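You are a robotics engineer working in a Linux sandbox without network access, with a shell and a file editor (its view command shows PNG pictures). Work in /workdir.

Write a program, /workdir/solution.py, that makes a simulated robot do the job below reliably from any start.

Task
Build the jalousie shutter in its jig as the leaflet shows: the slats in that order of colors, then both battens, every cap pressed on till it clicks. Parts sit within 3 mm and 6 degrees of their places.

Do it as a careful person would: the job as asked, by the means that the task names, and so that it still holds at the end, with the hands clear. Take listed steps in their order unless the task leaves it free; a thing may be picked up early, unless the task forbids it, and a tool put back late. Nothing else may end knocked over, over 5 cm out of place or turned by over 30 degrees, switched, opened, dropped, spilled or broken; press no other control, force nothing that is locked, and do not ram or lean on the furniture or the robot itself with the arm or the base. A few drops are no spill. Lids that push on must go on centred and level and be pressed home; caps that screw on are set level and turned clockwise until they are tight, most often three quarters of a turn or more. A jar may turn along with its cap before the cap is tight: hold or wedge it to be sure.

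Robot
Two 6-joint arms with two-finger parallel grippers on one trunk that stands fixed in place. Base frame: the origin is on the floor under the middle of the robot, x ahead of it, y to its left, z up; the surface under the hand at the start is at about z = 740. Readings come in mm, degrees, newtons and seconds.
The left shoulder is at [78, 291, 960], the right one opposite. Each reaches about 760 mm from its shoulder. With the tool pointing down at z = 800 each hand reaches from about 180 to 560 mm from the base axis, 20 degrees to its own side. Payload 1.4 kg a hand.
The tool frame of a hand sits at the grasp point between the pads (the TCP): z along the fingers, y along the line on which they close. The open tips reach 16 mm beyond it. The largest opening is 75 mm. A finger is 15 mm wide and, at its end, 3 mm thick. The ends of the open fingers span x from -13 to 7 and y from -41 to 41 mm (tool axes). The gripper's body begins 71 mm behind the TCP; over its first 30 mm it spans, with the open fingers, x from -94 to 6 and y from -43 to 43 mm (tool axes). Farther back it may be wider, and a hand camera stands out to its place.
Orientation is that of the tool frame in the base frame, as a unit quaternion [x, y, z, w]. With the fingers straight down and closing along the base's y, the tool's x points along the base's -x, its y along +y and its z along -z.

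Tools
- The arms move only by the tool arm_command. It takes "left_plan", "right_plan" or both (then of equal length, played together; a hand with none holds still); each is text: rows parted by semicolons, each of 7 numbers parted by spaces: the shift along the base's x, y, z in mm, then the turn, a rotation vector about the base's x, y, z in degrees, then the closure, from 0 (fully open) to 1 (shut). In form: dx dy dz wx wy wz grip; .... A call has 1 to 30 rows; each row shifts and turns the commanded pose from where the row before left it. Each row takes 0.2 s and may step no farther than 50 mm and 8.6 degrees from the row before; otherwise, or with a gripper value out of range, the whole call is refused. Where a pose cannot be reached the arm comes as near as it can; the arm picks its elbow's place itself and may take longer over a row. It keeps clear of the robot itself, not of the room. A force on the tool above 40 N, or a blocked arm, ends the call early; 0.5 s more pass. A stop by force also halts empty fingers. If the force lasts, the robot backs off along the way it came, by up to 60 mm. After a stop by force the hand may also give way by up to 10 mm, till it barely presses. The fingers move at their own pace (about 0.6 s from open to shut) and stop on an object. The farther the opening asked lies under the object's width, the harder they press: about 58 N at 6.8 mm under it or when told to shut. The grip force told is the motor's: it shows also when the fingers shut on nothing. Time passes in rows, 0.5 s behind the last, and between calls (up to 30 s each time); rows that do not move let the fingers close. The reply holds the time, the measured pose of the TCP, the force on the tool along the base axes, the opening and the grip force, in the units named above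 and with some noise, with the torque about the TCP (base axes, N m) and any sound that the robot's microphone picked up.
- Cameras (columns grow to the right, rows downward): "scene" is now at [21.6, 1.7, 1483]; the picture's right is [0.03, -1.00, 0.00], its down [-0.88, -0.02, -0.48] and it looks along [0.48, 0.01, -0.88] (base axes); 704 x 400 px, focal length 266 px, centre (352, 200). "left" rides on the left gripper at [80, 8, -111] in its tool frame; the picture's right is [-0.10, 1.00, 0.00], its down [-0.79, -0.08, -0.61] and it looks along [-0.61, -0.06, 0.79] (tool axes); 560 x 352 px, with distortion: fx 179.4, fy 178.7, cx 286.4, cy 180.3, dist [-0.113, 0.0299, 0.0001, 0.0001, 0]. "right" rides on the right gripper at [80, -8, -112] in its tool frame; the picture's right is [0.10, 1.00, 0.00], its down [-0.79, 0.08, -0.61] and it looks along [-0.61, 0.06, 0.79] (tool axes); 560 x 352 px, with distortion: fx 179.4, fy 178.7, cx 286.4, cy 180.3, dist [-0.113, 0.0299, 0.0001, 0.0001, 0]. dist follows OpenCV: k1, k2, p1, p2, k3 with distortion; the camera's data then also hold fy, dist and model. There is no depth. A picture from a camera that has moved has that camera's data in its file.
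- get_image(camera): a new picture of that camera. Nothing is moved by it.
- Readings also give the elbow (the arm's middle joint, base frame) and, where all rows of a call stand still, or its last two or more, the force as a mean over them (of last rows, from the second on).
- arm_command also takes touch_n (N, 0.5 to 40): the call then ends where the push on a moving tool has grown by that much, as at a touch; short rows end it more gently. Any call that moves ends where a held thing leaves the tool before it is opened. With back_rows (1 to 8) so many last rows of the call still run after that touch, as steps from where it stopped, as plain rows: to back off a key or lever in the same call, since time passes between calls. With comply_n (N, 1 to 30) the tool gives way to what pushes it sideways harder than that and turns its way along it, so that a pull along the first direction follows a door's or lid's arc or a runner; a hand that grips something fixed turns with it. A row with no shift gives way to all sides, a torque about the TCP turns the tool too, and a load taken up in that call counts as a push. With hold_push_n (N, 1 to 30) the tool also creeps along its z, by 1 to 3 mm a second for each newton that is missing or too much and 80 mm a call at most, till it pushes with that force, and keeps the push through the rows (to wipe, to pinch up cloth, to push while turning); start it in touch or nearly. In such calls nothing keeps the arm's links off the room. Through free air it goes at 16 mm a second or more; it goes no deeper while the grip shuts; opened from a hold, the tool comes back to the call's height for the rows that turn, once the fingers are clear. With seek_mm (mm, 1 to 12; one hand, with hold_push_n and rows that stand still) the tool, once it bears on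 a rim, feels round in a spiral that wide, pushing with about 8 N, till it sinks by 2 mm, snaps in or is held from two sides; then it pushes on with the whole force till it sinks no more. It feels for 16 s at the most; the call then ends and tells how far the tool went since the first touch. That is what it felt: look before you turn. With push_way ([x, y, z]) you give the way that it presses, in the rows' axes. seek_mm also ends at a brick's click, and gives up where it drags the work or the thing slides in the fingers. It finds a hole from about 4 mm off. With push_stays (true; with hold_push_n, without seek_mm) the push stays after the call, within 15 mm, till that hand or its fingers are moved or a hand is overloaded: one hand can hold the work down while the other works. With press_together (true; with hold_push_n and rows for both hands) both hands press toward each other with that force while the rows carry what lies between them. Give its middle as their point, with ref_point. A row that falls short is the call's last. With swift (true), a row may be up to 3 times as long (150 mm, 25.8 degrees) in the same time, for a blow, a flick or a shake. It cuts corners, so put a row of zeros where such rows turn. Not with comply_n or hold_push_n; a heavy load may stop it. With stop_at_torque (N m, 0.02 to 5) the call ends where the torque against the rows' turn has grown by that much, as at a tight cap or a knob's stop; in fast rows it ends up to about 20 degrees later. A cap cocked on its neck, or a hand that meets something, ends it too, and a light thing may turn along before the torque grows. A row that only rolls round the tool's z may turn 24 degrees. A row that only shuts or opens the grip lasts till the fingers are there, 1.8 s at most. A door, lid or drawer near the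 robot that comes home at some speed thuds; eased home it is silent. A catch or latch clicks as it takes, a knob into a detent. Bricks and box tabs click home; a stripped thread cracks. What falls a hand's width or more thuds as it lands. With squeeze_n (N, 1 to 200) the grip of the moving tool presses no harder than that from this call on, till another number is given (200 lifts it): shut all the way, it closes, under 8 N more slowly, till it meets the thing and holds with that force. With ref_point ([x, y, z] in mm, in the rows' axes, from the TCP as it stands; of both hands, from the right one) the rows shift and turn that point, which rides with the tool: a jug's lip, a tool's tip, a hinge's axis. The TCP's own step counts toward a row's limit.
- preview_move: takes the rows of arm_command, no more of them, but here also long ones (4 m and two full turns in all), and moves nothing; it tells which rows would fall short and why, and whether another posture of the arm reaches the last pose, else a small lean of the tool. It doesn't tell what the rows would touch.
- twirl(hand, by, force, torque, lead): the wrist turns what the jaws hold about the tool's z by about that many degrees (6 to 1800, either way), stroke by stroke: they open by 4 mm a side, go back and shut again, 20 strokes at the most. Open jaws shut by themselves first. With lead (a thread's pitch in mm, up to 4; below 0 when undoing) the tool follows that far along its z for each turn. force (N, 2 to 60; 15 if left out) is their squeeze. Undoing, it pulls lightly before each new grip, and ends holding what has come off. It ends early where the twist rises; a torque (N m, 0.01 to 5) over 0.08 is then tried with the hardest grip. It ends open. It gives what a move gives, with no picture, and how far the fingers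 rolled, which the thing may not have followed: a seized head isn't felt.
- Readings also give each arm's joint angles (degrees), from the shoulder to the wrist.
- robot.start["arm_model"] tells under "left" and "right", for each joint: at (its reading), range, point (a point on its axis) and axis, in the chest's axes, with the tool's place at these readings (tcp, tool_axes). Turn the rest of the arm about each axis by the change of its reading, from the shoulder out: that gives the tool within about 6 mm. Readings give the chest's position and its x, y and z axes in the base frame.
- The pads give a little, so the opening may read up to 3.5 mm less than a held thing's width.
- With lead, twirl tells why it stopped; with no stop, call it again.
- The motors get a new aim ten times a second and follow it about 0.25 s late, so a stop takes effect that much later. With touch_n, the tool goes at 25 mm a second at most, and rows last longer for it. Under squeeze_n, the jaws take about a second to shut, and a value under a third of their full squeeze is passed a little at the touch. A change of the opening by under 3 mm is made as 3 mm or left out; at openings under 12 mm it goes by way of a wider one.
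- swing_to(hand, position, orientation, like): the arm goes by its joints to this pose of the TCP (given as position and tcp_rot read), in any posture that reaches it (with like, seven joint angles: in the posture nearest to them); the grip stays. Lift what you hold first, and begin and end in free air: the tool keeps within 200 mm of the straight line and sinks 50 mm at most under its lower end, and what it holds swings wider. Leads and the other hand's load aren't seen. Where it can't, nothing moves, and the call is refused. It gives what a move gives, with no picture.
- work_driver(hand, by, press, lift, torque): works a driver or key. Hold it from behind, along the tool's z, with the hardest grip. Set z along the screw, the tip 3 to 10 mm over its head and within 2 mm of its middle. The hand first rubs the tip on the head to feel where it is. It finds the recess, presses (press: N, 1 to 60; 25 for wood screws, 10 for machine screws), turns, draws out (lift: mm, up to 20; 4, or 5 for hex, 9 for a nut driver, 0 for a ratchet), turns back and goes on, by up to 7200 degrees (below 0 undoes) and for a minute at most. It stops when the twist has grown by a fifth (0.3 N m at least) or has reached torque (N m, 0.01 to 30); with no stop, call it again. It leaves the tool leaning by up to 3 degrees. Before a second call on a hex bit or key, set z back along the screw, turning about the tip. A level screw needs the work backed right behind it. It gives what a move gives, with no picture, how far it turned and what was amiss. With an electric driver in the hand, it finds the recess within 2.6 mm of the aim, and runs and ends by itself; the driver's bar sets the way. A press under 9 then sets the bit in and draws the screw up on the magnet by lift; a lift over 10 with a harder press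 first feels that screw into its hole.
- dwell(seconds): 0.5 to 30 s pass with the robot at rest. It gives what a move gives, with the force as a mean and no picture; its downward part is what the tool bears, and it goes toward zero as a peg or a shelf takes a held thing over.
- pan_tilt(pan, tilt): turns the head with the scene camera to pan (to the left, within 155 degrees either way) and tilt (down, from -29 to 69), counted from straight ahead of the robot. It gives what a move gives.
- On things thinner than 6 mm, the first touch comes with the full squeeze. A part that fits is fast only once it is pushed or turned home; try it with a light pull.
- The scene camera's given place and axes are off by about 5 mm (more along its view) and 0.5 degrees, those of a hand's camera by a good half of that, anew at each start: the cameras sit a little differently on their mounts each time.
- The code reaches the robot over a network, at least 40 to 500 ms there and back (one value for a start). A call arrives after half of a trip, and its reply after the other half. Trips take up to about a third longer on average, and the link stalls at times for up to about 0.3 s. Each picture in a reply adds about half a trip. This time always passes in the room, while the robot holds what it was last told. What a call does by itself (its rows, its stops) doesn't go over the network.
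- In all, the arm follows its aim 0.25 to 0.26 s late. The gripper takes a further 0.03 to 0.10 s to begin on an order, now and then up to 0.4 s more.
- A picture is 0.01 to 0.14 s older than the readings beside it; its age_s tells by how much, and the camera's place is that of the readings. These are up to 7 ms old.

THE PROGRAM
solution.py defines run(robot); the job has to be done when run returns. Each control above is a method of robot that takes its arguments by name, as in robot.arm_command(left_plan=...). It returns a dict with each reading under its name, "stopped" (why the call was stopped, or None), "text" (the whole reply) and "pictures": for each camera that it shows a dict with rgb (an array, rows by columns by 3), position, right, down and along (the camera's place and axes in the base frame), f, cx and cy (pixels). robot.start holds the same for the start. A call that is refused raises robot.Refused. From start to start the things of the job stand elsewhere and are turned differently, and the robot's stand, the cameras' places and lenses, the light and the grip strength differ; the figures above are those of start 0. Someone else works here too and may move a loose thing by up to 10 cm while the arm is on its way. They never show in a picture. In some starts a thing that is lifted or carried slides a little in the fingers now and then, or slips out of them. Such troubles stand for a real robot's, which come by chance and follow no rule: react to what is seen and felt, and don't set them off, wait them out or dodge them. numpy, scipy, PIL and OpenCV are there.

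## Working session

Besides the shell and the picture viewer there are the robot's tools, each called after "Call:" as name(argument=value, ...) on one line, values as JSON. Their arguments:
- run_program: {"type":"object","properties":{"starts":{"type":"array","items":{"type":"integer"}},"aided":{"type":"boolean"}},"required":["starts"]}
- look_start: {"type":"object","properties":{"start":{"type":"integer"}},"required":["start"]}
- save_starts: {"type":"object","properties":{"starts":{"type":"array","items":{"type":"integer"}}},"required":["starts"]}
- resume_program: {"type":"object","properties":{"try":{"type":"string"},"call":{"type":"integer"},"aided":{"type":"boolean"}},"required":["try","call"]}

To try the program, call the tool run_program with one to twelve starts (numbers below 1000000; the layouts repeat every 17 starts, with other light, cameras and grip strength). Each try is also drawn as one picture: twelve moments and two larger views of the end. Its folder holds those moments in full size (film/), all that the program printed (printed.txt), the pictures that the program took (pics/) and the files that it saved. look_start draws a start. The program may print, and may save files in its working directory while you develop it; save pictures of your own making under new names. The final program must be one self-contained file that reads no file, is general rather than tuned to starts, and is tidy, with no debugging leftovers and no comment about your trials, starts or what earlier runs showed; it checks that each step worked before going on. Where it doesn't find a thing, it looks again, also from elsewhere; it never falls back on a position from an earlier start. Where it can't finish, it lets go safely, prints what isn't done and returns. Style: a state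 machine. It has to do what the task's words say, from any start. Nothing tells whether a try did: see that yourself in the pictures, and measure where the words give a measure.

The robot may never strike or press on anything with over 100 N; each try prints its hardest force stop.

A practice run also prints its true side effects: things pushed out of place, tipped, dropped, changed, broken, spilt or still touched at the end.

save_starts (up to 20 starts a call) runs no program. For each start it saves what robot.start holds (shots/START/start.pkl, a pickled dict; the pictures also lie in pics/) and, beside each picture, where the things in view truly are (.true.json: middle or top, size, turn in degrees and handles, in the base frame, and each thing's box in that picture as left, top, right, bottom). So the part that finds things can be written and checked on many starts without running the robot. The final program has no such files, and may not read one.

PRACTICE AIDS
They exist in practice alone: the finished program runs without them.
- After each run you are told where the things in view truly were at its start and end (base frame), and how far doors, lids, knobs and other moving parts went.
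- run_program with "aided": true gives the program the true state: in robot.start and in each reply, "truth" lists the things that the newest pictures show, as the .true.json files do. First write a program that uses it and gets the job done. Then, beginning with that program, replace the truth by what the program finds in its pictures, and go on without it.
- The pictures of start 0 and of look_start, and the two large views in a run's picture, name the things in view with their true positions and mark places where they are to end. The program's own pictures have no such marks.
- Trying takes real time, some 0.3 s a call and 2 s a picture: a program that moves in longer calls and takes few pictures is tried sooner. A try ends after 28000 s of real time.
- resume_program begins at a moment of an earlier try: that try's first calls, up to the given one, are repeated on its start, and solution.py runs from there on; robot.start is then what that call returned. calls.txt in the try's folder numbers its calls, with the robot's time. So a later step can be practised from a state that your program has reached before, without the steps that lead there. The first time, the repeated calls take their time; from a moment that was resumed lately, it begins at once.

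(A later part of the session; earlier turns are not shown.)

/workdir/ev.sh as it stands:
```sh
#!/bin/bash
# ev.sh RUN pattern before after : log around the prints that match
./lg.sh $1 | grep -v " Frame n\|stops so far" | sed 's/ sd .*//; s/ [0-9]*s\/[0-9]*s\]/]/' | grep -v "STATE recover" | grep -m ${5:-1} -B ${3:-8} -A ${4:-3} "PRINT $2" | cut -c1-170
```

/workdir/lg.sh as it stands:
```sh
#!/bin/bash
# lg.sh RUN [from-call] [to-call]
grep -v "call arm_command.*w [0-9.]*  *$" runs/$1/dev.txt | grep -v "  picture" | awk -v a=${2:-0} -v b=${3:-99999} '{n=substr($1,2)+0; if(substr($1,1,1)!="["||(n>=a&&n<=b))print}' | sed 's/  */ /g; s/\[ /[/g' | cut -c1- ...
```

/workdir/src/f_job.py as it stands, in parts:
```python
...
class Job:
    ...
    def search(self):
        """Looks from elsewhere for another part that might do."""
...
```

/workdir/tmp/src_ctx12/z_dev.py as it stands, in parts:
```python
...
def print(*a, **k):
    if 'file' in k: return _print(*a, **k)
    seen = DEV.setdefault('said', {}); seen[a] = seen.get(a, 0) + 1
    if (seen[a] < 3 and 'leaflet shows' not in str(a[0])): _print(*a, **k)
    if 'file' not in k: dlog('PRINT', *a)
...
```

View /workdir/runs/033_start213/film.png

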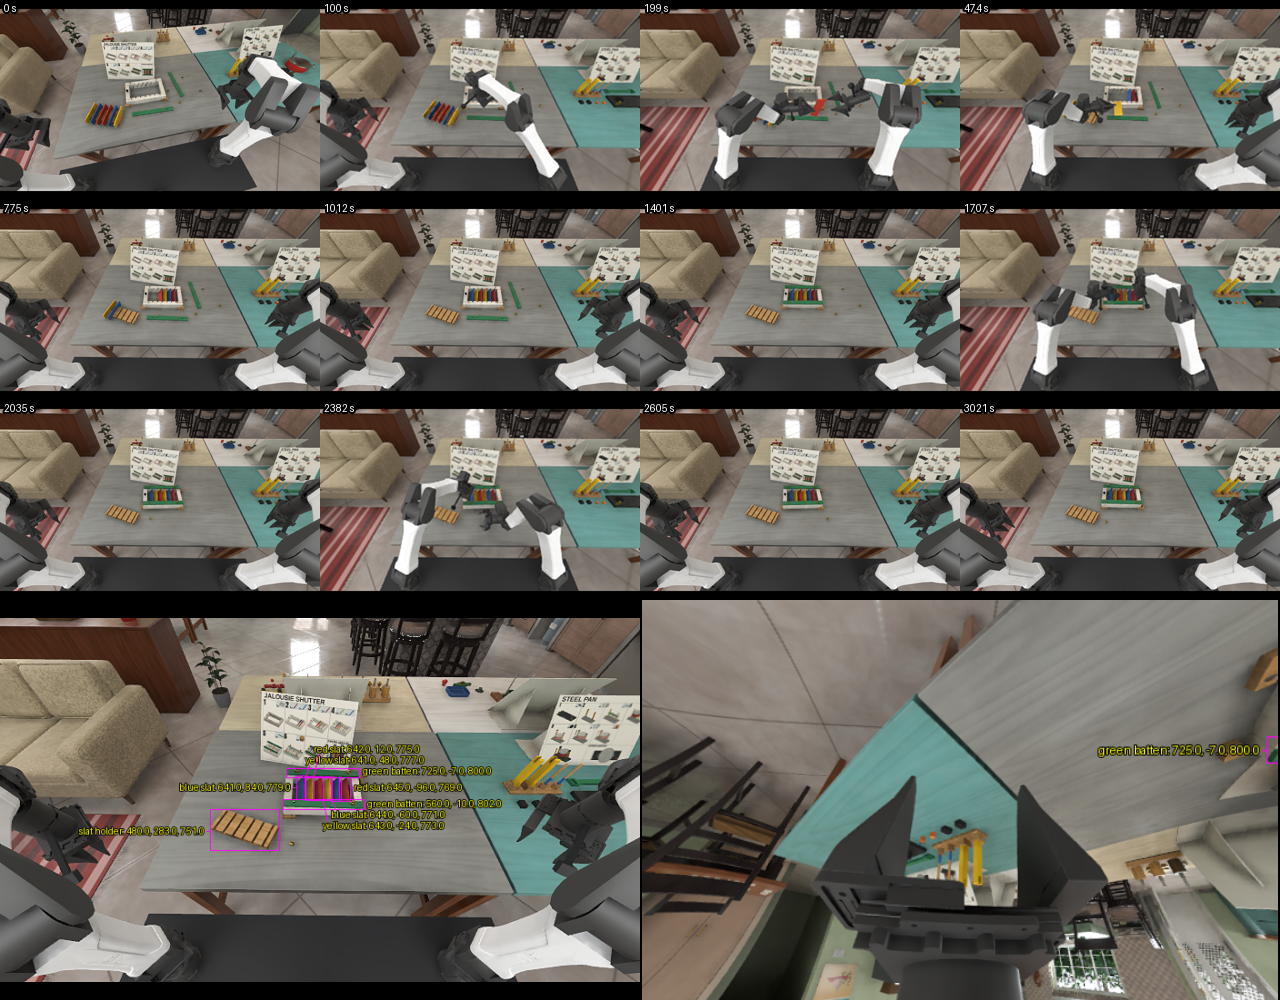

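```bash
cd /workdir; sed -n '1402,1530p' runs/033_start213/dev.txt | cut -c1-250
```

```text
[585 1819s/2821s] STATE present cap 4 right
[586 1824s/2828s]       call arm_command right 22  F [11.6, 6.8, -2.0] w 14.2  
[587 1834s/2842s]       call arm_command left 24  F [0.1, 1.1, 5.7] w 74.7  
[588 1834s/2843s]       picture left
[588 1834s/2844s]     f375 Frame n=129 share=0.89 merit=0.66 [(10, 11), (13, 15), (39, 47), (62, 72)] moved [ 0.42 -0.01  0.42 -0.04 -0.13  0.01] sd [0.38 0.31 0.23 0.05 0.06 0.07]
[589 1834s/2846s]       picture right
[589 1834s/2847s]     f376 Frame n=126 share=0.74 merit=0.51 [(37, 56), (9, 17), (43, 46), (37, 52)] moved [ 0.1   0.21  0.01  0.02 -0.07  0.02] sd [0.21 0.32 0.28 0.06 0.07 0.08]
[589 1834s/2847s]     f377 Pin n=11 share=0.73 merit=0.71 [(11, 15)] moved [ 0.    0.   -0.    0.11  0.19  0.  ] sd [0.01 0.01 0.01 0.4  0.22 0.01]
[589 1834s/2847s]     f378 Pin n=17 share=1.00 merit=1.00 [(16, 17)] moved [ 0.   -0.    0.    0.34 -0.35 -0.  ] sd [0.01 0.01 0.01 0.16 0.22 0.01]
[589 1834s/2848s]     f379 Cap n=28 share=0.82 merit=0.56 [(2, 16), (15, 18)] moved [ 0.28  0.54  1.87 -0.09  0.13 -0.  ] sd [0.53 0.86 0.42 1.37 1.14 1.2 ]
[589 1834s/2848s]     locate True [-81.4 111.6  98.9]  in berth axes [ 0.31  1.09 35.91 -0.11 -0.11  0.01]
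[589 1834s/2848s] STATE align cap 4 right
[590 1840s/2853s]       call arm_command right 9  F [-8.4, -5.8, 2.2] w 14.2  
[590 1840s/2853s]     settled right [-0.07  0.07 -0.02  0.16  0.32  0.05] q [ 34.  59.  65.   5.  67. -24.]
[591 1840s/2854s]       picture left
[592 1840s/2855s]       picture right
[592 1840s/2856s]     f380 Frame n=122 share=0.74 merit=0.54 [(37, 46), (16, 17), (35, 42), (34, 59)] moved [ 0.17 -0.12 -0.07  0.01 -0.02  0.01] sd [0.2  0.31 0.23 0.06 0.06 0.08]
[592 1840s/2856s]     f381 Pin n=13 share=0.87 merit=0.82 [(13, 15)] moved [-0.   -0.   -0.    0.05  0.11 -0.  ] sd [0.01 0.01 0.01 0.4  0.22 0.01]
[592 1840s/2856s]     f382 Pin n=15 share=0.88 merit=0.79 [(15, 17)] moved [ 0.   -0.    0.    0.1  -0.15 -0.  ] sd [0.01 0.01 0.01 0.23 0.32 0.01]
[592 1840s/2857s]     f383 Cap n=31 share=0.86 merit=0.75 [(11, 18), (17, 18)] moved [-0.33 -0.73 -0.43 -0.17 -0.23 -0.01] sd [0.5  0.58 0.37 0.71 1.05 1.2 ]
[592 1840s/2857s]     locate True [-82. 110.  73.]  in berth axes [-0.21 -0.55 10.04 -0.08  0.01  0.06]
[592 1840s/2857s] STATE press cap 4 right
[593 1846s/2866s]       call arm_command right 10  F [-8.2, -6.7, 7.3] w 14.2  
[593 1846s/2866s]     line end right [-0.86  0.55  3.63  0.29  0.04 -0.02]
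[593 1846s/2866s] STATE align cap 4 right
[594 1848s/2871s]       call arm_command right 8  F [0.0, 0.2, 3.6] w 14.2  
[594 1848s/2871s]     settled right [-0.66 -0.41 -0.1   0.09 -0.2  -0.23] q [ 34.  58.  66.   5.  67. -24.]
[595 1848s/2872s]       picture left
[596 1848s/2873s]       picture right
[596 1848s/2874s]     f384 Frame n=124 share=0.75 merit=0.55 [(36, 46), (17, 17), (36, 43), (35, 60)] moved [ 0.13 -0.07 -0.04  0.03 -0.01 -0.  ] sd [0.19 0.31 0.22 0.06 0.06 0.07]
[596 1848s/2874s]     f385 Pin n=13 share=0.87 merit=0.83 [(13, 15)] moved [-0.   -0.   -0.    0.03  0.21 -0.  ] sd [0.01 0.01 0.01 0.4  0.22 0.01]
[596 1848s/2874s]     f386 Pin n=16 share=0.94 merit=0.89 [(16, 17)] moved [ 0.   -0.    0.    0.07 -0.16 -0.  ] sd [0.01 0.01 0.01 0.18 0.32 0.01]
[596 1848s/2875s]     f387 Cap n=32 share=0.89 merit=0.74 [(13, 18), (18, 18)] moved [-0.08  0.06 -0.03 -0.09 -0.06 -0.01] sd [0.49 0.52 0.36 0.71 1.04 1.2 ]
[596 1848s/2875s]     locate True [-82.  109.4  73.8]  in berth axes [-0.25 -1.12 10.75 -0.01 -0.26 -0.21]
[596 1848s/2875s] STATE press cap 4 right
[597 1854s/2883s]       call arm_command right 10  F [-1.0, -2.8, 7.8] w 14.2  
[597 1854s/2883s]     line end right [ 0.11  1.46  4.52  0.57 -0.07  0.26]
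[597 1854s/2883s] STATE align cap 4 right
[598 1856s/2887s]       call arm_command right 8  F [0.3, -0.9, 3.0] w 14.2  
[599 1859s/2890s]       call arm_command right 7  F [-2.5, -0.7, 3.2] w 14.2  
[599 1859s/2890s]     settled right [ 0.46 -0.17 -0.26 -0.11  0.35 -0.1 ] q [ 34.  59.  64.   6.  67. -24.]
[600 1859s/2891s]       picture left
[601 1859s/2892s]       picture right
[601 1859s/2893s]     f388 Frame n=127 share=0.77 merit=0.56 [(35, 46), (16, 17), (38, 43), (36, 60)] moved [ 0.3  -0.25 -0.06  0.03 -0.02 -0.02] sd [0.19 0.31 0.22 0.06 0.06 0.08]
[601 1859s/2893s]     f389 Pin n=13 share=0.87 merit=0.83 [(11, 15)] moved [-0.   -0.   -0.    0.07  0.21 -0.  ] sd [0.01 0.01 0.01 0.4  0.22 0.01]
[601 1859s/2893s]     f390 Pin n=16 share=0.94 merit=0.89 [(16, 17)] moved [ 0.   -0.    0.    0.08 -0.15 -0.  ] sd [0.01 0.01 0.01 0.19 0.32 0.01]
[601 1859s/2894s]     f391 Cap n=31 share=0.84 merit=0.71 [(13, 19), (15, 18)] moved [ 0.09 -0.08 -0.08 -0.11 -0.13 -0.01] sd [0.46 0.53 0.36 0.7  1.04 1.2 ]
[601 1859s/2894s]     locate True [-80.6 108.9  73.3]  in berth axes [ 1.13 -1.62 10.26 -0.28  0.09 -0.11]
[602 1864s/2898s]       call arm_command right 7  F [-1.1, -0.7, 3.0] w 14.2  
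[603 1866s/2900s]       call arm_command right 7  F [0.4, -0.4, 3.1] w 14.2  
[603 1866s/2900s]     settled right [ 0.28  0.07 -0.11  0.19  0.06 -0.15] q [ 34.  59.  65.   5.  67. -24.]
[603 1866s/2900s] STATE press cap 4 right
[604 1869s/2906s]       call arm_command right 11  F [-1.9, -3.9, 9.0] w 14.2  
[604 1869s/2906s]     line end right [-0.13  0.81  3.54  0.42  0.35 -0.09]
[604 1869s/2906s] STATE align cap 4 right
[605 1872s/2910s]       call arm_command right 8  F [0.1, -0.2, 4.2] w 14.2  
[605 1872s/2910s]     settled right [-0.3   0.08  0.35 -0.1  -0.16  0.09] q [ 34.  58.  65.   5.  67. -24.]
[606 1872s/2911s]       picture left
[607 1872s/2912s]       picture right
[607 1872s/2913s]     f392 Frame n=124 share=0.76 merit=0.55 [(36, 46), (17, 17), (35, 42), (36, 59)] moved [ 0.02  0.09 -0.03  0.02 -0.01  0.02] sd [0.2  0.31 0.23 0.06 0.06 0.08]
[607 1872s/2913s]     f393 Pin n=14 share=0.93 merit=0.91 [(14, 15)] moved [-0.   -0.   -0.    0.05  0.26 -0.  ] sd [0.01 0.01 0.01 0.4  0.22 0.01]
[607 1872s/2913s]     f394 Pin n=17 share=1.00 merit=1.00 [(17, 17)] moved [ 0.   -0.    0.    0.08 -0.17 -0.  ] sd [0.01 0.01 0.01 0.17 0.31 0.01]
[607 1872s/2914s]     f395 Cap n=32 share=0.84 merit=0.68 [(12, 20), (18, 18)] moved [-0.17 -0.14  0.1  -0.16 -0.14 -0.01] sd [0.49 0.56 0.35 0.7  1.04 1.2 ]
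[607 1872s/2914s]     locate True [-82.7 110.7  73.6]  in berth axes [-0.94  0.14 10.62 -0.29 -0.26  0.15]
[607 1872s/2914s] STATE press cap 4 right
[608 1877s/2922s]       call arm_command right 11  F [1.4, -2.8, 7.7] w 14.2  
[608 1877s/2922s]     line end right [0.07 0.9  3.94 0.65 0.28 0.  ]
[609 1879s/2927s]       call arm_command right 5  F [-2.5, -5.1, 9.9] w 14.2  
[609 1879s/2927s]     line end right [ 0.06  0.7   5.95  0.62  0.33 -0.05]
[610 1880s/2931s]       call arm_command right 3  F [-7.5, -8.8, 15.3] w 14.2  
[611 1882s/2935s]       call arm_command right 3  F [-1.7, -4.1, 3.9] w 14.2  
[612 1882s/2937s]       picture left
[613 1882s/2939s]       picture right
[613 1882s/2940s]     f396 Frame n=87 share=0.70 merit=0.52 [(21, 26), (28, 42), (37, 57)] moved [ 0.2  -0.02  0.12  0.02 -0.04 -0.  ] sd [0.22 0.35 0.2  0.06 0.06 0.08]
[613 1882s/2940s]     f397 Pin n=0 share=0.00 merit=0.33 [] moved [0. 0. 0. 0. 0. 0.] sd [0.01 0.01 0.01 0.45 0.45 0.01]
[613 1882s/2940s]     f398 Pin n=0 share=0.00 merit=0.33 [] moved [0. 0. 0. 0. 0. 0.] sd [0.01 0.01 0.01 0.45 0.45 0.01]
[613 1882s/2941s]     f399 Cap n=17 share=0.49 merit=0.33 [(1, 17), (15, 18)] moved [0.24 0.77 0.54 0.08 0.2  0.01] sd [0.6  0.9  0.51 0.95 1.11 1.2 ]
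[613 1882s/2942s]     f400 Cap n=15 share=0.45 merit=0.32 [(2, 16), (13, 17)] moved [ 0.45  1.09  0.47 -0.03  0.44  0.01] sd [0.65 1.02 0.58 4.19 2.49 2.  ]
[613 1882s/2942s]     locate False [-81.7 111.4  65.3]  in berth axes [0.03 0.85 2.34 0.92 0.31 0.14]
[613 1882s/2942s] PRINT press: the part is not seen in the hand
[613 1882s/2942s] STATE recover cap 4 right
[614 1889s/2961s]       call arm_command right 9  F [0.5, 1.4, -3.1] w 14.2  
[614 1889s/2961s]     line end right [-2.43 -3.15 -2.94 -1.24  0.37 -0.6 ]
[614 1889s/2961s] STATE carry cap 4 right
[614 1889s/2961s] STATE present cap 4 right
[615 1895s/2967s]       call arm_command left 24  F [1.4, -0.5, -2.4] w 74.7  
[616 1897s/2969s]       call arm_command right 8  F [10.7, 7.1, -2.3] w 14.2  
[617 1906s/2982s]       call arm_command left 23  F [0.9, 0.5, 4.4] w 74.7  
[618 1906s/2983s]       picture left
[618 1906s/2984s]     f401 Frame n=1 share=0.01 merit=0.01 [(0, 1), (1, 15), (0, 47), (0, 38)] moved [ 0.3   0.8  -0.    0.01 -0.    0.14] sd [0.61 0.63 0.53 0.11 0.15 0.12]
[619 1906s/2986s]       picture right
[619 1906s/2987s]     f402 Frame n=7 share=0.04 merit=0.03 [(2, 54), (4, 17), (0, 60), (1, 56)] moved [ 0.18  0.09  0.25  0.04 -0.05 -0.  ] sd [0.39 0.5  0.38 0.09 0.11 0.11]
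[619 1906s/2987s]     f403 Pin n=0 share=0.00 merit=0.00 [(0, 15)] moved [ 0.  0.  0.  0. -0.  0.] sd [0.01 0.01 0.01 0.44 0.41 0.01]
[619 1906s/2987s]     f404 Pin n=4 share=0.24 merit=0.16 [(3, 17)] moved [ 0.   -0.    0.    0.05 -0.14 -0.  ] sd [0.01 0.01 0.01 0.35 0.36 0.01]
[619 1906s/2988s]     f405 Cap n=35 share=0.90 merit=0.65 [(19, 21), (16, 18)] moved [ 0.55  1.09  0.33 -0.6   0.32  0.01] sd [0.52 0.44 0.38 1.3  1.18 1.2 ]
[619 1906s/2988s]     locate True [-81.  112.1  97. ]  in berth axes [ 0.76  1.56 34.02 -0.57  0.51  0.23]
[619 1906s/2988s] STATE align cap 4 right
[620 1913s/2996s]       call arm_command right 9  F [-0.6, -1.1, 4.2] w 14.2  
[621 1915s/3002s]       call arm_command right 7  F [0.5, -2.8, 5.7] w 14.2  
[622 1918s/3008s]       call arm_command right 7  F [0.5, -2.3, 6.5] w 14.2  
[623 1920s/3014s]       call arm_command right 7  F [2.2, -0.2, 6.7] w 14.2  
[624 1922s/3020s]       call arm_command right 7  F [-4.4, -5.3, 5.6] w 14.2  
[624 1922s/3020s]     settled right [ 2.85  1.53  4.05  0.61 -0.94  0.16] q [ 36.  55.  73.  -5.  77. -14.]
[625 1922s/3021s]       picture left
[625 1922s/3022s]     f406 Frame n=1 share=0.01 merit=0.01 [(1, 15), (0, 46), (0, 38)] moved [-0.03 -0.08 -0.   -0.    0.   -0.01] sd [0.62 0.52 0.57 0.12 0.16 0.1 ]
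[626 1922s/3026s]       picture right
[626 1922s/3026s]     f407 Frame n=11 share=0.06 merit=0.04 [(4, 40), (2, 17), (0, 55), (5, 63)] moved [-0.77  1.13  0.09  0.02  0.02  0.16] sd [0.32 0.48 0.33 0.09 0.09 0.1 ]
[626 1922s/3027s]     f408 Pin n=1 share=0.07 merit=0.05 [(1, 15)] moved [-0.   -0.    0.   -0.01  0.   -0.  ] sd [0.01 0.01 0.01 0.44 0.44 0.01]
[626 1922s/3027s]     f409 Pin n=0 share=0.00 merit=0.00 [(0, 17)] moved [-0.    0.   -0.   -0.01  0.01  0.  ] sd [0.01 0.01 0.01 0.45 0.45 0.01]
[626 1922s/3028s]     f410 Cap n=14 share=0.42 merit=0.29 [(5, 16), (7, 17)] moved [-0.13 -0.1   0.56 -0.05 -0.04  0.  ] sd [0.8  0.87 0.39 0.85 1.01 1.2 ]
[626 1922s/3029s]     f411 Cap n=20 share=0.65 merit=0.44 [(10, 13), (8, 18)] moved [-1.37 -1.88  0.85 -0.06 -0.06  0.02] sd [0.68 0.61 0.52 3.59 2.67 2.  ]
[626 1922s/3029s]     locate True [-79.9 108.8  79.1]  in berth axes [ 1.89 -1.72 16.07  0.56 -0.99  0.19]
[627 1930s/3044s]       call arm_command right 7  F [0.6, -3.4, 10.0] w 14.2  
[628 1932s/3050s]       call arm_command right 7  F [-4.5, -7.3, 12.7] w 14.2  
[629 1934s/3056s]       call arm_command right 7  F [-1.3, -4.4, 14.4] w 14.2  
[630 1937s/3062s]       call arm_command right 7  F [-9.1, -11.0, 15.3] w 14.2  
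[631 1939s/3068s]       call arm_command right 7  F [-7.4, -10.6, 15.2] w 14.2  
[631 1939s/3068s]     settled right [ 1.73  1.86  3.04  0.66 -0.38  0.18] q [ 36.  56.  72.  -4.  77. -14.]
[632 1939s/3070s]       picture left
[632 1939s/3071s]     f412 Frame n=1 share=0.01 merit=0.01 [(1, 15), (0, 46), (0, 38)] moved [ 0.2   0.47  0.02  0.01 -0.01  0.08] sd [0.63 0.54 0.58 0.12 0.16 0.11]
[633 1939s/3075s]       picture right
[633 1939s/3075s]     f413 Frame n=21 share=0.12 merit=0.08 [(1, 37), (2, 17), (13, 53), (7, 63)] moved [-2.56  0.8  -2.01 -0.24  0.45  0.22] sd [0.37 0.52 0.28 0.09 0.08 0.11]
[633 1939s/3076s]     f414 Pin n=1 share=0.07 merit=0.05 [(1, 15)] moved [-0.   -0.   -0.   -0.01  0.   -0.  ] sd [0.01 0.01 0.01 0.45 0.45 0.01]
[633 1939s/3076s]     f415 Pin n=0 share=0.00 merit=0.00 [(0, 17)] moved [-0.  0.  0.  0.  0.  0.] sd [0.01 0.01 0.01 0.45 0.45 0.01]
[633 1939s/3077s]     f416 Cap n=9 share=0.28 merit=0.19 [(2, 12), (6, 20)] moved [-0.42 -0.29 -0.27  0.01 -0.01 -0.  ] sd [0.68 0.62 0.49 0.85 1.02 1.2 ]
[633 1939s/3078s]     f417 Cap n=9 share=0.28 merit=0.19 [(2, 12), (7, 20)] moved [-0.56 -0.48 -0.31  0.69 -0.63 -0.05] sd [0.72 0.69 0.66 4.18 3.32 1.99]
[633 1939s/3078s]     locate False [-79.7 111.   77.1]  in berth axes [ 2.03  0.48 14.13  0.67 -0.38  0.18]
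[633 1939s/3078s] PRINT align: the part is not seen in the hand
[633 1939s/3078s] STATE recover cap 4 right
```

```bash
cd /workdir; python3 pm.py 033_start213 606 619 3 1.0; grep -H "PRINT press" runs/0[23]*/dev.txt | cut -c1-150; grep -H "^press" runs/031*/printed.txt
```

```text
runs/021_start0/dev.txt:[430 1198s/1900s] PRINT press: cap 1 does not go over its pin
runs/021_start0/dev.txt:[478 1331s/2141s] PRINT press: cap 2 does not go over its pin
runs/021_start0/dev.txt:[491 1366s/2209s] PRINT press: cap 2 does not go over its pin
runs/021_start0/dev.txt:[511 1415s/2305s] PRINT press: cap 2 does not go over its pin
runs/021_start0/dev.txt:[542 1506s/2431s] PRINT press: cap 2 does not go over its pin
runs/021_start0/dev.txt:[642 1766s/2793s] PRINT press: cap 4 does not click
runs/021_start10/dev.txt:[417 1053s/1789s] PRINT press: cap 2 does not go over its pin
runs/021_start10/dev.txt:[436 1098s/1880s] PRINT press: cap 2 does not go over its pin
runs/021_start10/dev.txt:[554 1456s/2483s] PRINT press: cap 2 does not go over its pin
runs/021_start10/dev.txt:[572 1501s/2559s] PRINT press: cap 2 does not go over its pin
runs/021_start10/dev.txt:[592 1553s/2651s] PRINT press: cap 2 does not go over its pin
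runs/021_start10/dev.txt:[640 1676s/2840s] PRINT press: cap 2 does not go over its pin
runs/021_start10/dev.txt:[655 1715s/2904s] PRINT press: cap 2 does not go over its pin
runs/021_start10/dev.txt:[714 1870s/3147s] PRINT press: cap 2 does not go over its pin
runs/021_start10/dev.txt:[749 1951s/3305s] PRINT press: cap 2 does not go over its pin
runs/021_start13/dev.txt:[357 868s/1376s] PRINT press: cap 2 does not go over its pin
runs/021_start13/dev.txt:[374 910s/1457s] PRINT press: cap 2 does not go over its pin
runs/021_start13/dev.txt:[393 955s/1547s] PRINT press: cap 2 does not go over its pin
runs/021_start16/dev.txt:[400 1077s/1729s] PRINT press: cap 2 does not go over its pin
runs/021_start16/dev.txt:[499 1330s/2195s] PRINT press: cap 4 does not go over its pin
runs/021_start8/dev.txt:[551 1618s/2632s] PRINT press: cap 3 does not go over its pin
runs/026_start10/dev.txt:[777 2032s/708s] PRINT press: cap 4 does not click
runs/027_start102/dev.txt:[371 899s/1246s] PRINT press: cap 1 does not click
runs/027_start102/dev.txt:[423 1039s/1452s] PRINT press: cap 1 does not go over its pin
runs/027_start105/dev.txt:[427 1080s/1462s] PRINT press: the part is not seen in the hand
runs/027_start106/dev.txt:[389 998s/1302s] PRINT press: cap 1 does not go over its pin
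runs/027_start106/dev.txt:[404 1031s/1368s] PRINT press: cap 1 does not go over its pin
runs/027_start106/dev.txt:[420 1076s/1457s] PRINT press: cap 1 does not go over its pin
runs/027_start106/dev.txt:[510 1320s/1771s] PRINT press: cap 2 does not go over its pin
runs/033_start213/dev.txt:[613 1882s/2942s] PRINT press: the part is not seen in the hand
runs/033_start213/dev.txt:[706 2161s/3514s] PRINT press: cap 4 does not click
runs/033_start228/dev.txt:[538 1512s/2508s] PRINT press: cap 2 does not click
runs/031_start211/printed.txt:press: cap 2 does not click
```

View /workdir/tmp/z.png

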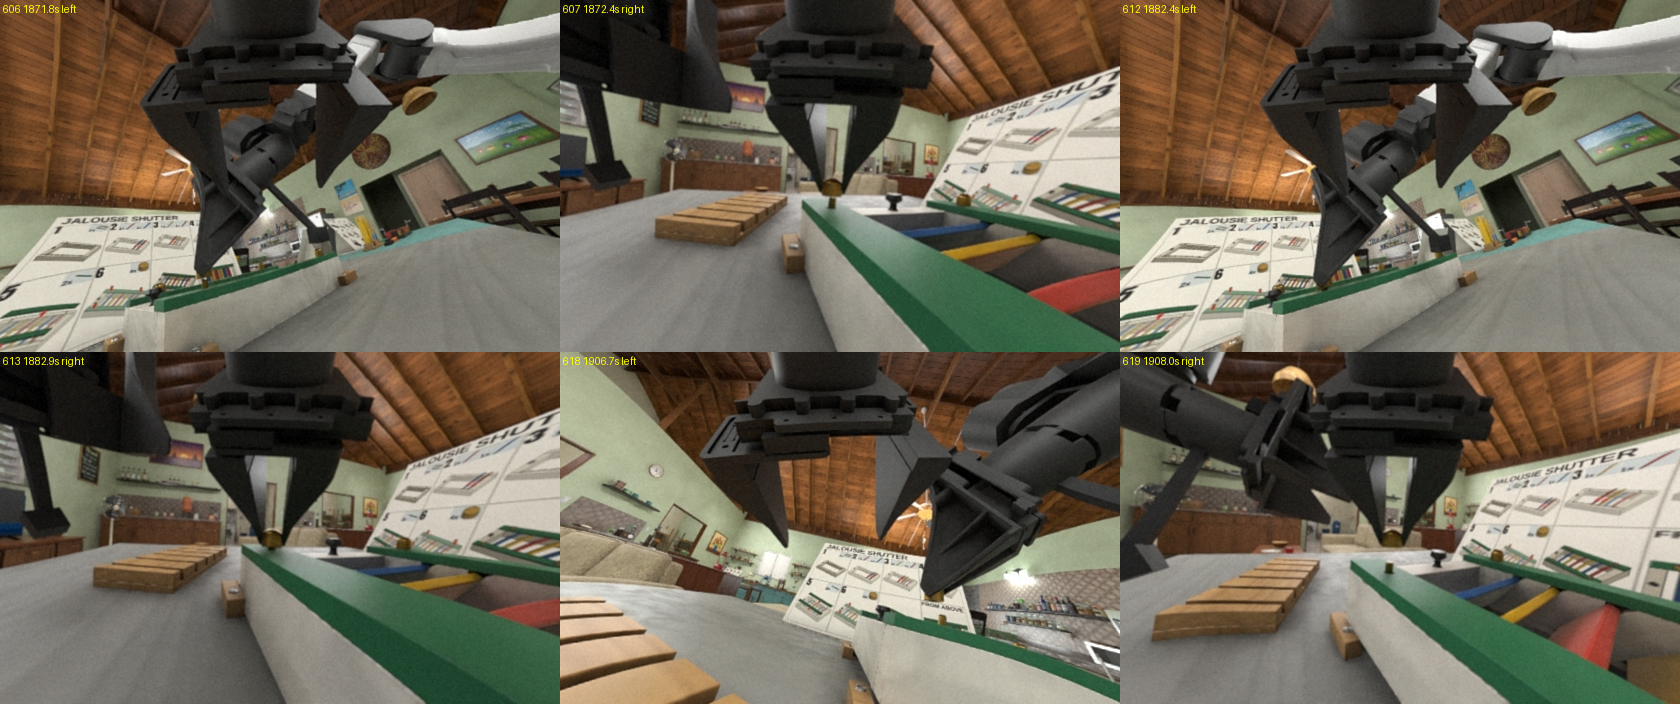

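```bash
cd /workdir; ./ev.sh 033_start228 "press: cap 2" 32 22 | cut -c1-220; echo; ./ev.sh 027_start102 "press: cap 1 does not click" 16 6 | cut -c1-220; echo;  ./ev.sh 027_start105 "press: the part" 22 6 | cut -c1-220
```

```text
[505] chose right [476. -552. 747.] pad [0. 0. 2.] z [0.77 0. -0.64] cost [6.42]
[505] STATE examine cap 2 right
[509] f289 Cap n=25 share=0.96 merit=0.92 [(25, 26)] moved [1.08 1.71 0.5 0. 0. 0.01]
[509] locate True [-128.2 -494.5 7.5] 
[509] f290 attitude [0. 0. 1.] []
[509] f291 Cap n=25 share=0.96 merit=0.92 [(25, 26)] moved [0.29 0.36 0.37 0. 0. 0. ]
[509] locate True [-129.6 -495.7 8. ] 
[509] chose right [475. -552. 748.] pad [0. 0. 2.] z [0.77 0. -0.64] cost [6.42]
[509] STATE pick cap 2 right
[511] f293 Cap n=26 share=1.00 merit=1.00 [(26, 26)] moved [-1.07 0.77 -0.34 -0. -0.01 -0. ]
[511] locate True [-130.7 -494.9 7.7] 
[513] settled right [-1.12 -0.76 -0.57 -0.27 -0.16 0.31] q [-44. 40. 112. -9. 53. -48.]
[514] f295 Cap n=24 share=0.92 merit=0.89 [(24, 26)] moved [0.04 0.08 -0.33 -0. -0.01 -0. ]
[514] locate True [-130.7 -494.9 7.4] 
[515] settled right [-0.33 0.33 1.22 -0.22 0.15 0.08] q [-44. 42. 112. -12. 53. -48.]
[517] line end right [-0.21 0.32 -1.85 0.04 -0.06 0.12]
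[517] STATE carry cap 2 right
[517] STATE present cap 2 right
[522] f298 Pin n=15 share=0.88 merit=0.85 [(14, 17)] moved [0. 0. 0. -0.06 -0.07 0. ]
[522] f299 Pin n=15 share=0.88 merit=0.85 [(15, 17)] moved [0. -0. 0. 0.01 -0.08 -0. ]
[522] f300 Cap n=33 share=0.92 merit=0.76 [(14, 16), (19, 20)] moved [0.25 0.44 -0.48 0.18 -0.17 0. ]
[522] locate True [80.4 112.3 95.1] in berth axes [-0.65 2.3 32.12 0.38 -0.43 0.55]
[522] STATE align cap 2 right
[527] settled right [0.22 -0.44 -2.9 0.04 -0.03 -0.03] q [28. 73. 41. 8. 83. -11.]
[529] f302 Pin n=5 share=1.00 merit=1.00 [(4, 5)] moved [-0. -0. -0. -0.17 0.23 -0. ]
[529] f303 Pin n=5 share=1.00 merit=1.00 [(5, 5)] moved [0. -0. 0. -0.01 -0.01 -0. ]
[529] f304 Cap n=32 share=0.86 merit=0.77 [(16, 17), (16, 20)] moved [0.3 0.22 -0.18 0.1 0.01 0.01]
[529] locate True [80.9 109.8 70. ] in berth axes [-0.18 -0.29 7.08 0.13 0.1 0.08]
[530] settled right [-0.34 0.04 -0.57 -0.04 0.15 -0.07] q [28. 73. 41. 8. 83. -11.]
[530] STATE press cap 2 right
[531] line end right [0.17 0.5 1.29 0.16 -0.1 0.03]
[532] line end right [0.39 0.6 2.96 0.3 -0.33 -0.06]
[538] PRINT press: cap 2 does not click
[539] line end right [-2.42 0.74 -3.55 -0.09 0.56 0.45]
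[539] STATE carry cap 2 right
[539] STATE present cap 2 right
[544] f307 Pin n=14 share=0.82 merit=0.81 [(14, 17)] moved [0. 0. -0. 0.59 0.41 0. ]
[544] f308 Pin n=16 share=0.94 merit=0.89 [(16, 17)] moved [0. -0. 0. 0.07 -0.28 -0. ]
[544] f309 Cap n=18 share=0.51 merit=0.34 [(2, 15), (16, 20)] moved [-0.44 -0.1 0.82 -0.09 0.05 -0.02]
[544] f310 Cap n=21 share=0.60 merit=0.40 [(2, 15), (16, 20)] moved [-0.28 -0.14 0.67 -1.26 1.2 -0.11]
[544] locate True [80. 106.4 96.8] in berth axes [-1.06 -3.64 33.79 -1.5 1.38 -0.46]
[544] STATE align cap 2 right
[548] settled right [0.26 0.59 -0.62 -0.12 -0.13 -0.02] q [28. 71. 45. 3. 83. -11.]
[550] f312 Pin n=15 share=0.88 merit=0.85 [(15, 17)] moved [-0. -0. -0. -0.06 0.36 -0. ]
[550] f313 Pin n=11 share=0.73 merit=0.57 [(11, 15)] moved [0. -0. 0. 0.09 -0.13 -0. ]
[550] f314 Cap n=33 share=0.85 merit=0.78 [(17, 19), (17, 20)] moved [0.32 0.17 -0.38 -0.27 -0.1 -0.06]
[550] locate True [80.7 111.4 73.3] in berth axes [-0.41 1.38 10.33 -0.38 -0.27 -0.1 ]
[555] settled right [0.46 -0.5 0.78 0.17 -0.01 0.15] q [27. 71. 46. 3. 82. -11.]
[557] f316 Pin n=10 share=0.59 merit=0.48 [(5, 17)] moved [-0. -0. -0. 0.2 0.46 0. ]
[557] f317 Pin n=13 share=0.87 merit=0.83 [(13, 15)] moved [0. -0. -0. -0.07 0.03 -0. ]
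[557] f318 Cap n=38 share=0.93 merit=0.74 [(15, 21), (20, 20)] moved [0.44 0.4 -0.61 -0.24 -0.11 -0.05]
[557] locate True [81.3 109.3 74.3] in berth axes [0.25 -0.78 11.35 -0.08 -0.19 0. ]
[562] settled right [-0.28 0.66 -0.57 -0.12 0.12 -0. ] q [27. 71. 46. 3. 82. -11.]
[562] STATE press cap 2 right
[563] line end right [1.25 0.38 2.9 0.35 -0.4 0.05]

[355] f222 Cap n=32 share=0.80 merit=0.58 [(15, 22), (17, 18)] moved [-0.39 -0.26 0.98 0.16 -0.93 0.01]
[355] locate True [80.3 -110.7 98.9] truth err [0.3 0.3 -0.1] in berth axes [-2.16 -0.73 35.91 -0.17 -0.31 -0.06]
[355] STATE align cap 1 right
[358] settled right [-0.03 0.36 0.74 -0.02 -0.32 -0.01] q [27. 61. 56. 19. 94. 0.]
[360] f224 Pin n=17 share=1.00 merit=1.00 [(17, 17)] moved [-0. -0. 0. -0.08 0.11 -0. ]
[360] f225 Pin n=12 share=0.71 merit=0.63 [(12, 17)] moved [0. -0. 0. 0.04 -0.4 -0. ]
[360] f226 Cap n=27 share=0.73 merit=0.53 [(13, 19), (14, 18)] moved [0.02 -0.03 0.89 0.06 0.04 0. ]
[360] f227 Cap n=28 share=0.76 merit=0.54 [(13, 19), (15, 18)] moved [-0.01 -0.04 1.02 0.34 -0.58 0. ]
[360] locate True [82.6 -109.8 75.5] truth err [0.6 0.2 0.5] in berth axes [0.05 0.18 12.5 0.03 -0.26 -0.09]
[360] STATE press cap 1 right
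[361] line end right [1.71 -0.37 6. -0.02 -0.55 -0.32]
[365] f229 Pin n=2 share=0.50 merit=0.35 [(1, 4)] moved [-0. -0. -0. -0.06 0.1 -0. ]
[365] f230 Pin n=3 share=0.75 merit=0.67 [(3, 4)] moved [-0. 0. 0. 0.01 0.01 0. ]
[365] f231 Cap n=20 share=0.71 merit=0.52 [(7, 12), (12, 16)] moved [0.16 0.08 1.87 -0.02 0.15 0.01]
[365] f232 Cap n=22 share=0.79 merit=0.58 [(7, 10), (15, 18)] moved [-0.36 -0.18 1.79 -1.52 3.84 0.03]
[365] locate True [86.4 -108.8 68.9] truth err [1.4 0.2 1.9] in berth axes [3.89 1.21 5.91 -1.46 2.91 -0.4 ]
[371] PRINT press: cap 1 does not click
[372] line end left [-3.11 -1.45 1.05 -0.27 -0.05 -0.25]
[373] line end right [2.94 -3.61 0.97 -0.2 -0.39 -0.81]
[373] STATE carry cap 1 right
[373] STATE present cap 1 right
[378] f235 Pin n=17 share=1.00 merit=1.00 [(17, 17)] moved [0. 0. 0. 0.15 -0.29 0. ]
[378] f236 Pin n=17 share=1.00 merit=1.00 [(16, 17)] moved [0. -0. 0. 0.05 -0.31 -0. ]

[413] settled right [0.64 -0.47 1.18 -0.02 -0.07 0.08] q [9. 74. 49. 8. 88. 0.]
[415] line end right [0.32 0.42 2.14 -0.06 0.02 0.1 ]
[415] STATE carry cap 3 right
[415] STATE present cap 3 right
[419] f258 Pin n=13 share=0.87 merit=0.81 [(13, 15)] moved [0. 0. -0. 0.09 -0. 0. ]
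[419] f259 Pin n=13 share=0.76 merit=0.70 [(15, 17)] moved [0. 0. 0. 0.3 -0.27 -0. ]
[419] f260 Cap n=25 share=0.57 merit=0.45 [(12, 24), (14, 20)] moved [-0.75 -2.09 0.69 -0.16 -0.07 0.01]
[419] f261 Cap n=27 share=0.61 merit=0.44 [(14, 24), (13, 20)] moved [-0.76 -2.08 0.65 -0.92 -0.01 0.03]
[419] locate True [-84.2 -111.8 97.6] truth err [-0.2 -0.8 1.6] in berth axes [-1.68 -1.77 34.56 -0.23 -0.22 0.46]
[419] STATE align cap 3 right
[420] settled right [-0.64 0.03 -0.93 -0.33 0.4 0.01] q [28. 45. 90. 4. 61. -25.]
[422] f263 Pin n=10 share=0.67 merit=0.51 [(10, 15)] moved [-0. -0. 0. -0.21 -0.25 -0. ]
[422] f264 Pin n=9 share=0.90 merit=0.86 [(9, 10)] moved [0. -0. 0. -0.04 -0.12 -0. ]
[422] f265 Cap n=28 share=0.82 merit=0.76 [(18, 24), (9, 10)] moved [0.33 0.48 -0.87 0.07 -0.21 -0. ]
[422] locate True [-82.9 -110. 71.9] truth err [0.1 -0. 0.9] in berth axes [-0.44 -0.02 8.89 -0.24 0.12 0.02]
[422] STATE press cap 3 right
[423] line end right [0.19 1. 6.23 0.62 -0.32 0.36]
[427] f267 Pin n=4 share=1.00 merit=1.00 [(4, 4)] moved [-0. -0. -0. -0.07 0.04 -0. ]
[427] f268 Pin n=3 share=0.75 merit=0.68 [(3, 4)] moved [0. -0. 0. -0.02 -0.05 -0. ]
[427] f269 Cap n=9 share=0.29 merit=0.20 [(8, 21), (1, 10)] moved [-0.4 -0.75 1.64 -0.05 0.15 0. ]
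[427] f270 Cap n=12 share=0.48 merit=0.33 [(5, 17), (4, 8)] moved [-0.75 -1.83 2.32 -2.82 1.22 -0.03]
[427] locate False [-81.1 -106.8 67.5] truth err [0.9 0.2 -0.5] in berth axes [1.4 3.19 4.49 1.27 -0.9 0.89]
[427] PRINT press: the part is not seen in the hand
[428] line end right [-0.55 2.09 3.47 0.87 -0.13 0.78]
[428] STATE carry cap 3 right
[428] STATE present cap 3 right
[433] f273 Pin n=15 share=1.00 merit=1.00 [(15, 15)] moved [0. 0. -0. 0.09 0.07 0. ]
[433] f274 Pin n=14 share=0.82 merit=0.77 [(16, 17)] moved [0. -0. 0. 0.25 -0.46 -0. ]
[433] f275 Cap n=24 share=0.60 merit=0.54 [(12, 22), (13, 18)] moved [-0.04 0.04 3.8 -0.31 0.02 -0. ]
```

```bash
cd /workdir; grep -n "^\[5\(3[0-9]\) " runs/033_start228/dev.txt | cut -c1-200; grep -n "^\[5\(6[3-9]\|7[0-9]\|8[0-5]\) " runs/033_start228/dev.txt | grep -v " f[0-9][0-9][0-9] " | cut -c1-200 | head -50
cat > tmp/t79.py <<'E'
import re,glob,ast
import numpy as np
from collections import Counter
C=Counter()
for f in sorted(glob.glob('runs/0[23]*/dev.txt')):
    if f<'runs/029': continue
    L=open(f).read().split('\n'); st=None; seq=[]
    for l in L:
        if 'STATE' in l:
            if st and st.startswith('press') and len(seq)>3:
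                n=[i for i,s in enumerate([s for s in seq if s[0]=='F' and s[1]==3]) if s[3]]
                ends=[s[1] for s in seq if s[0]=='L']
                C[n[0] if n else ('early' if any(s[0]=='F' and s[3] for s in seq) else None)]+=1
                if not n or n[0]>=3 or any(s[0]=='P' for s in seq): print(f[5:17],st,ends,[s[2] if s[0]=='F' else 'P' for s in seq if s[0] in 'FP'],n)
            st=l.split('STATE ')[1]; seq=[]
        m=re.search(r'call arm_command \w+ (\d+) .*?F (\[.*?\])',l)
        if m: seq.append(('F',int(m[1]),ast.literal_eval(m[2])[2],'snap' in l))
        m=re.search(r'line end \w+ \[(.*?)\]',l)
        if m: seq.append(('L',float(m[1].split()[2])))
        if ' picture ' in l: seq.append(('P',))
print(C)
E
python3 tmp/t79.py
```

```text
1199:[530 1500s/2476s]       call arm_command right 7  F [3.4, 2.1, 1.8] w 14.5  
1200:[530 1500s/2476s]     settled right [-0.34  0.04 -0.57 -0.04  0.15 -0.07] q [ 28.  73.  41.   8.  83. -11.]
1201:[530 1500s/2476s] STATE press cap 2 right
1202:[531 1502s/2480s]       call arm_command right 10  F [-1.9, -0.5, 2.6] w 14.5  
1203:[531 1502s/2480s]     line end right [ 0.17  0.5   1.29  0.16 -0.1   0.03]
1204:[532 1504s/2484s]       call arm_command right 5  F [-0.2, 0.8, 4.2] w 14.5  
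1205:[532 1504s/2484s]     line end right [ 0.39  0.6   2.96  0.3  -0.33 -0.06]
1206:[533 1505s/2488s]       call arm_command right 3  F [5.9, 3.6, 8.8] w 14.5  
1207:[534 1506s/2491s]       call arm_command right 3  F [4.2, 2.4, 11.1] w 14.5  
1208:[535 1508s/2495s]       call arm_command right 3  F [-4.3, -2.0, 18.2] w 14.5  
1209:[536 1509s/2499s]       call arm_command right 3  F [-4.7, -2.4, 20.8] w 14.5  
1210:[537 1510s/2502s]       call arm_command right 3  F [7.8, 5.4, 22.8] w 14.5  
1211:[538 1512s/2508s]       call arm_command right 6  F [8.5, 5.6, 3.8] w 14.5  
1212:[538 1512s/2508s] PRINT press: cap 2 does not click
1213:[538 1512s/2508s] STATE recover cap 2 right
1214:[539 1514s/2512s]       call arm_command right 9  F [-0.1, 0.2, -3.8] w 14.5  
1215:[539 1514s/2512s]     line end right [-2.42  0.74 -3.55 -0.09  0.56  0.45]
1216:[539 1514s/2512s] STATE carry cap 2 right
1217:[539 1514s/2512s] STATE present cap 2 right
1263:[563 1575s/2593s]       call arm_command right 11  F [-13.5, -5.7, 4.3] w 14.5  
1264:[563 1575s/2593s]     line end right [ 1.25  0.38  2.9   0.35 -0.4   0.05]
1265:[563 1575s/2593s] STATE align cap 2 right
1266:[564 1577s/2597s]       call arm_command right 8  F [-11.3, -5.2, 3.1] w 14.5  
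1267:[565 1580s/2599s]       call arm_command right 8  F [-9.4, -4.3, 3.3] w 14.5  
1268:[565 1580s/2599s]     settled right [ 0.29 -0.22 -0.4   0.11  0.07  0.12] q [ 27.  71.  46.   3.  82. -11.]
1269:[566 1580s/2599s]       picture left
1270:[567 1580s/2600s]       picture right
1275:[567 1580s/2602s]     locate True [ 81.3 109.7  73.7]  in berth axes [ 0.17 -0.3  10.74  0.21  0.26  0.2 ]
1276:[567 1580s/2602s] STATE press cap 2 right
1277:[568 1585s/2611s]       call arm_command right 12  F [-2.1, -2.1, 2.9] w 14.5  
1278:[568 1585s/2611s]     line end right [ 1.93  0.95  3.67  0.18 -0.62  0.07]
1279:[568 1585s/2611s] STATE align cap 2 right
1280:[569 1587s/2615s]       call arm_command right 8  F [0.6, -0.4, 3.0] w 14.5  
1281:[570 1589s/2618s]       call arm_command right 7  F [1.7, 0.2, 2.1] w 14.5  
1282:[571 1591s/2620s]       call arm_command right 7  F [-7.6, -4.7, 2.9] w 14.5  
1283:[571 1591s/2620s]     settled right [-0.21  0.45  0.05  0.08  0.06 -0.01] q [ 28.  70.  48.   2.  83. -11.]
1284:[572 1591s/2621s]       picture left
1285:[573 1591s/2622s]       picture right
1290:[573 1591s/2623s]     locate True [ 78.5 110.6  74.2]  in berth axes [-2.58  0.61 11.22 -0.05  0.06 -0.12]
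1291:[574 1595s/2626s]       call arm_command right 7  F [-10.1, -5.8, 1.5] w 14.5  
1292:[575 1597s/2629s]       call arm_command right 7  F [-11.1, -5.8, 1.3] w 14.5  
1293:[575 1597s/2629s]     settled right [ 0.02 -0.17 -0.57  0.02 -0.04  0.01] q [ 28.  70.  48.   1.  82. -11.]
1294:[575 1597s/2629s] STATE press cap 2 right
1295:[576 1600s/2634s]       call arm_command right 10  F [-3.2, -1.6, 2.8] w 14.5  
1296:[576 1600s/2634s]     line end right [ 2.85  1.05  3.41  0.21 -0.84  0.02]
1297:[577 1601s/2638s]       call arm_command right 6  F [3.8, 1.0, 1.7] w 14.5  
1298:[577 1601s/2638s]     line end right [ 2.95  1.73  3.15  0.29 -1.08  0.03]
1299:[578 1603s/2642s]       call arm_command right 3  F [-10.3, -4.7, 10.9] w 14.5  
1300:[579 1604s/2646s]       call arm_command right 3  F [-4.9, -2.6, 11.6] w 14.5  
1301:[580 1605s/2649s]       call arm_command right 3  F [4.7, 3.2, 15.4] w 14.5  
1302:[581 1606s/2653s]       call arm_command right 3  F [5.6, 3.0, 18.6] w 14.5  
1303:[582 1608s/2656s]       call arm_command right 3  F [-0.9, -0.5, 21.1] w 14.5  
1304:[583 1609s/2661s]       call arm_command right 6  F [-15.0, -6.5, 2.0] w 14.5  ['heard: snap']
1305:[584 1611s/2663s]       call arm_command right 4  F [2.4, 1.0, 1.3] w 23.5  
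1306:[585 1613s/2665s]       call arm_command right 7  F [12.9, 6.1, -3.8] w 23.5  
1307:[585 1613s/2665s]     line end right [ 2.71 -1.48 -3.21 -0.28 -0.03 -0.14]
1308:[585 1613s/2665s] STATE survey cap 2 right
029_start118 press cap 2 left [-0.3, 1.64, 0.92] [2.1, 4.8, 10.4, 16.0, 20.6, 23.8, 1.3, -0.2, -0.8] [3]
029_start122 press cap 2 left [3.43, 5.33, 1.14] [4.7, 8.1, 10.4, 4.8, 'P', 'P', 9.3, 14.1, 17.8, 22.1, -2.0, -0.6, -1.6] [5]
029_start123 press cap 4 right [0.83, 2.15, 1.56] [2.6, 4.0, 9.1, 13.5, 20.2, 22.0, -2.6, 0.5, -3.0] [3]
029_start126 press cap 2 right [0.89, 1.65, -0.93] [3.7, 5.2, 11.9, 17.1, 20.6, 23.5, 24.3, 2.9, 1.9, -3.9] [4]
029_start128 press cap 1 right [0.44, 1.54, -2.05] [3.2, 4.5, 10.4, 16.0, 20.4, 24.0, 3.8, 0.7, -2.7] [3]
033_start213 press cap 4 right [3.94, 5.95] [7.7, 9.9, 15.3, 3.9, 'P', 'P'] []
033_start213 press cap 4 left [-3.64, -1.78] [4.4, 6.1, 10.0, 12.4, 12.7, 18.4, 21.2, -1.5] []
033_start220 press cap 1 right [0.15, 2.05, 0.11] [3.6, 4.8, 13.4, 18.0, 21.6, 23.8, 3.1, 2.3, -3.0] [3]
033_start228 press cap 2 right [1.29, 2.96] [2.6, 4.2, 8.8, 11.1, 18.2, 20.8, 22.8, 3.8] []
033_start228 press cap 2 right [3.41, 3.15, -3.21] [2.8, 1.7, 10.9, 11.6, 15.4, 18.6, 21.1, 2.0, 1.3, -3.8] []
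Counter({1: 64, 2: 29, 0: 11, 3: 4, None: 3, 5: 1, 4: 1, 'early': 1})
```

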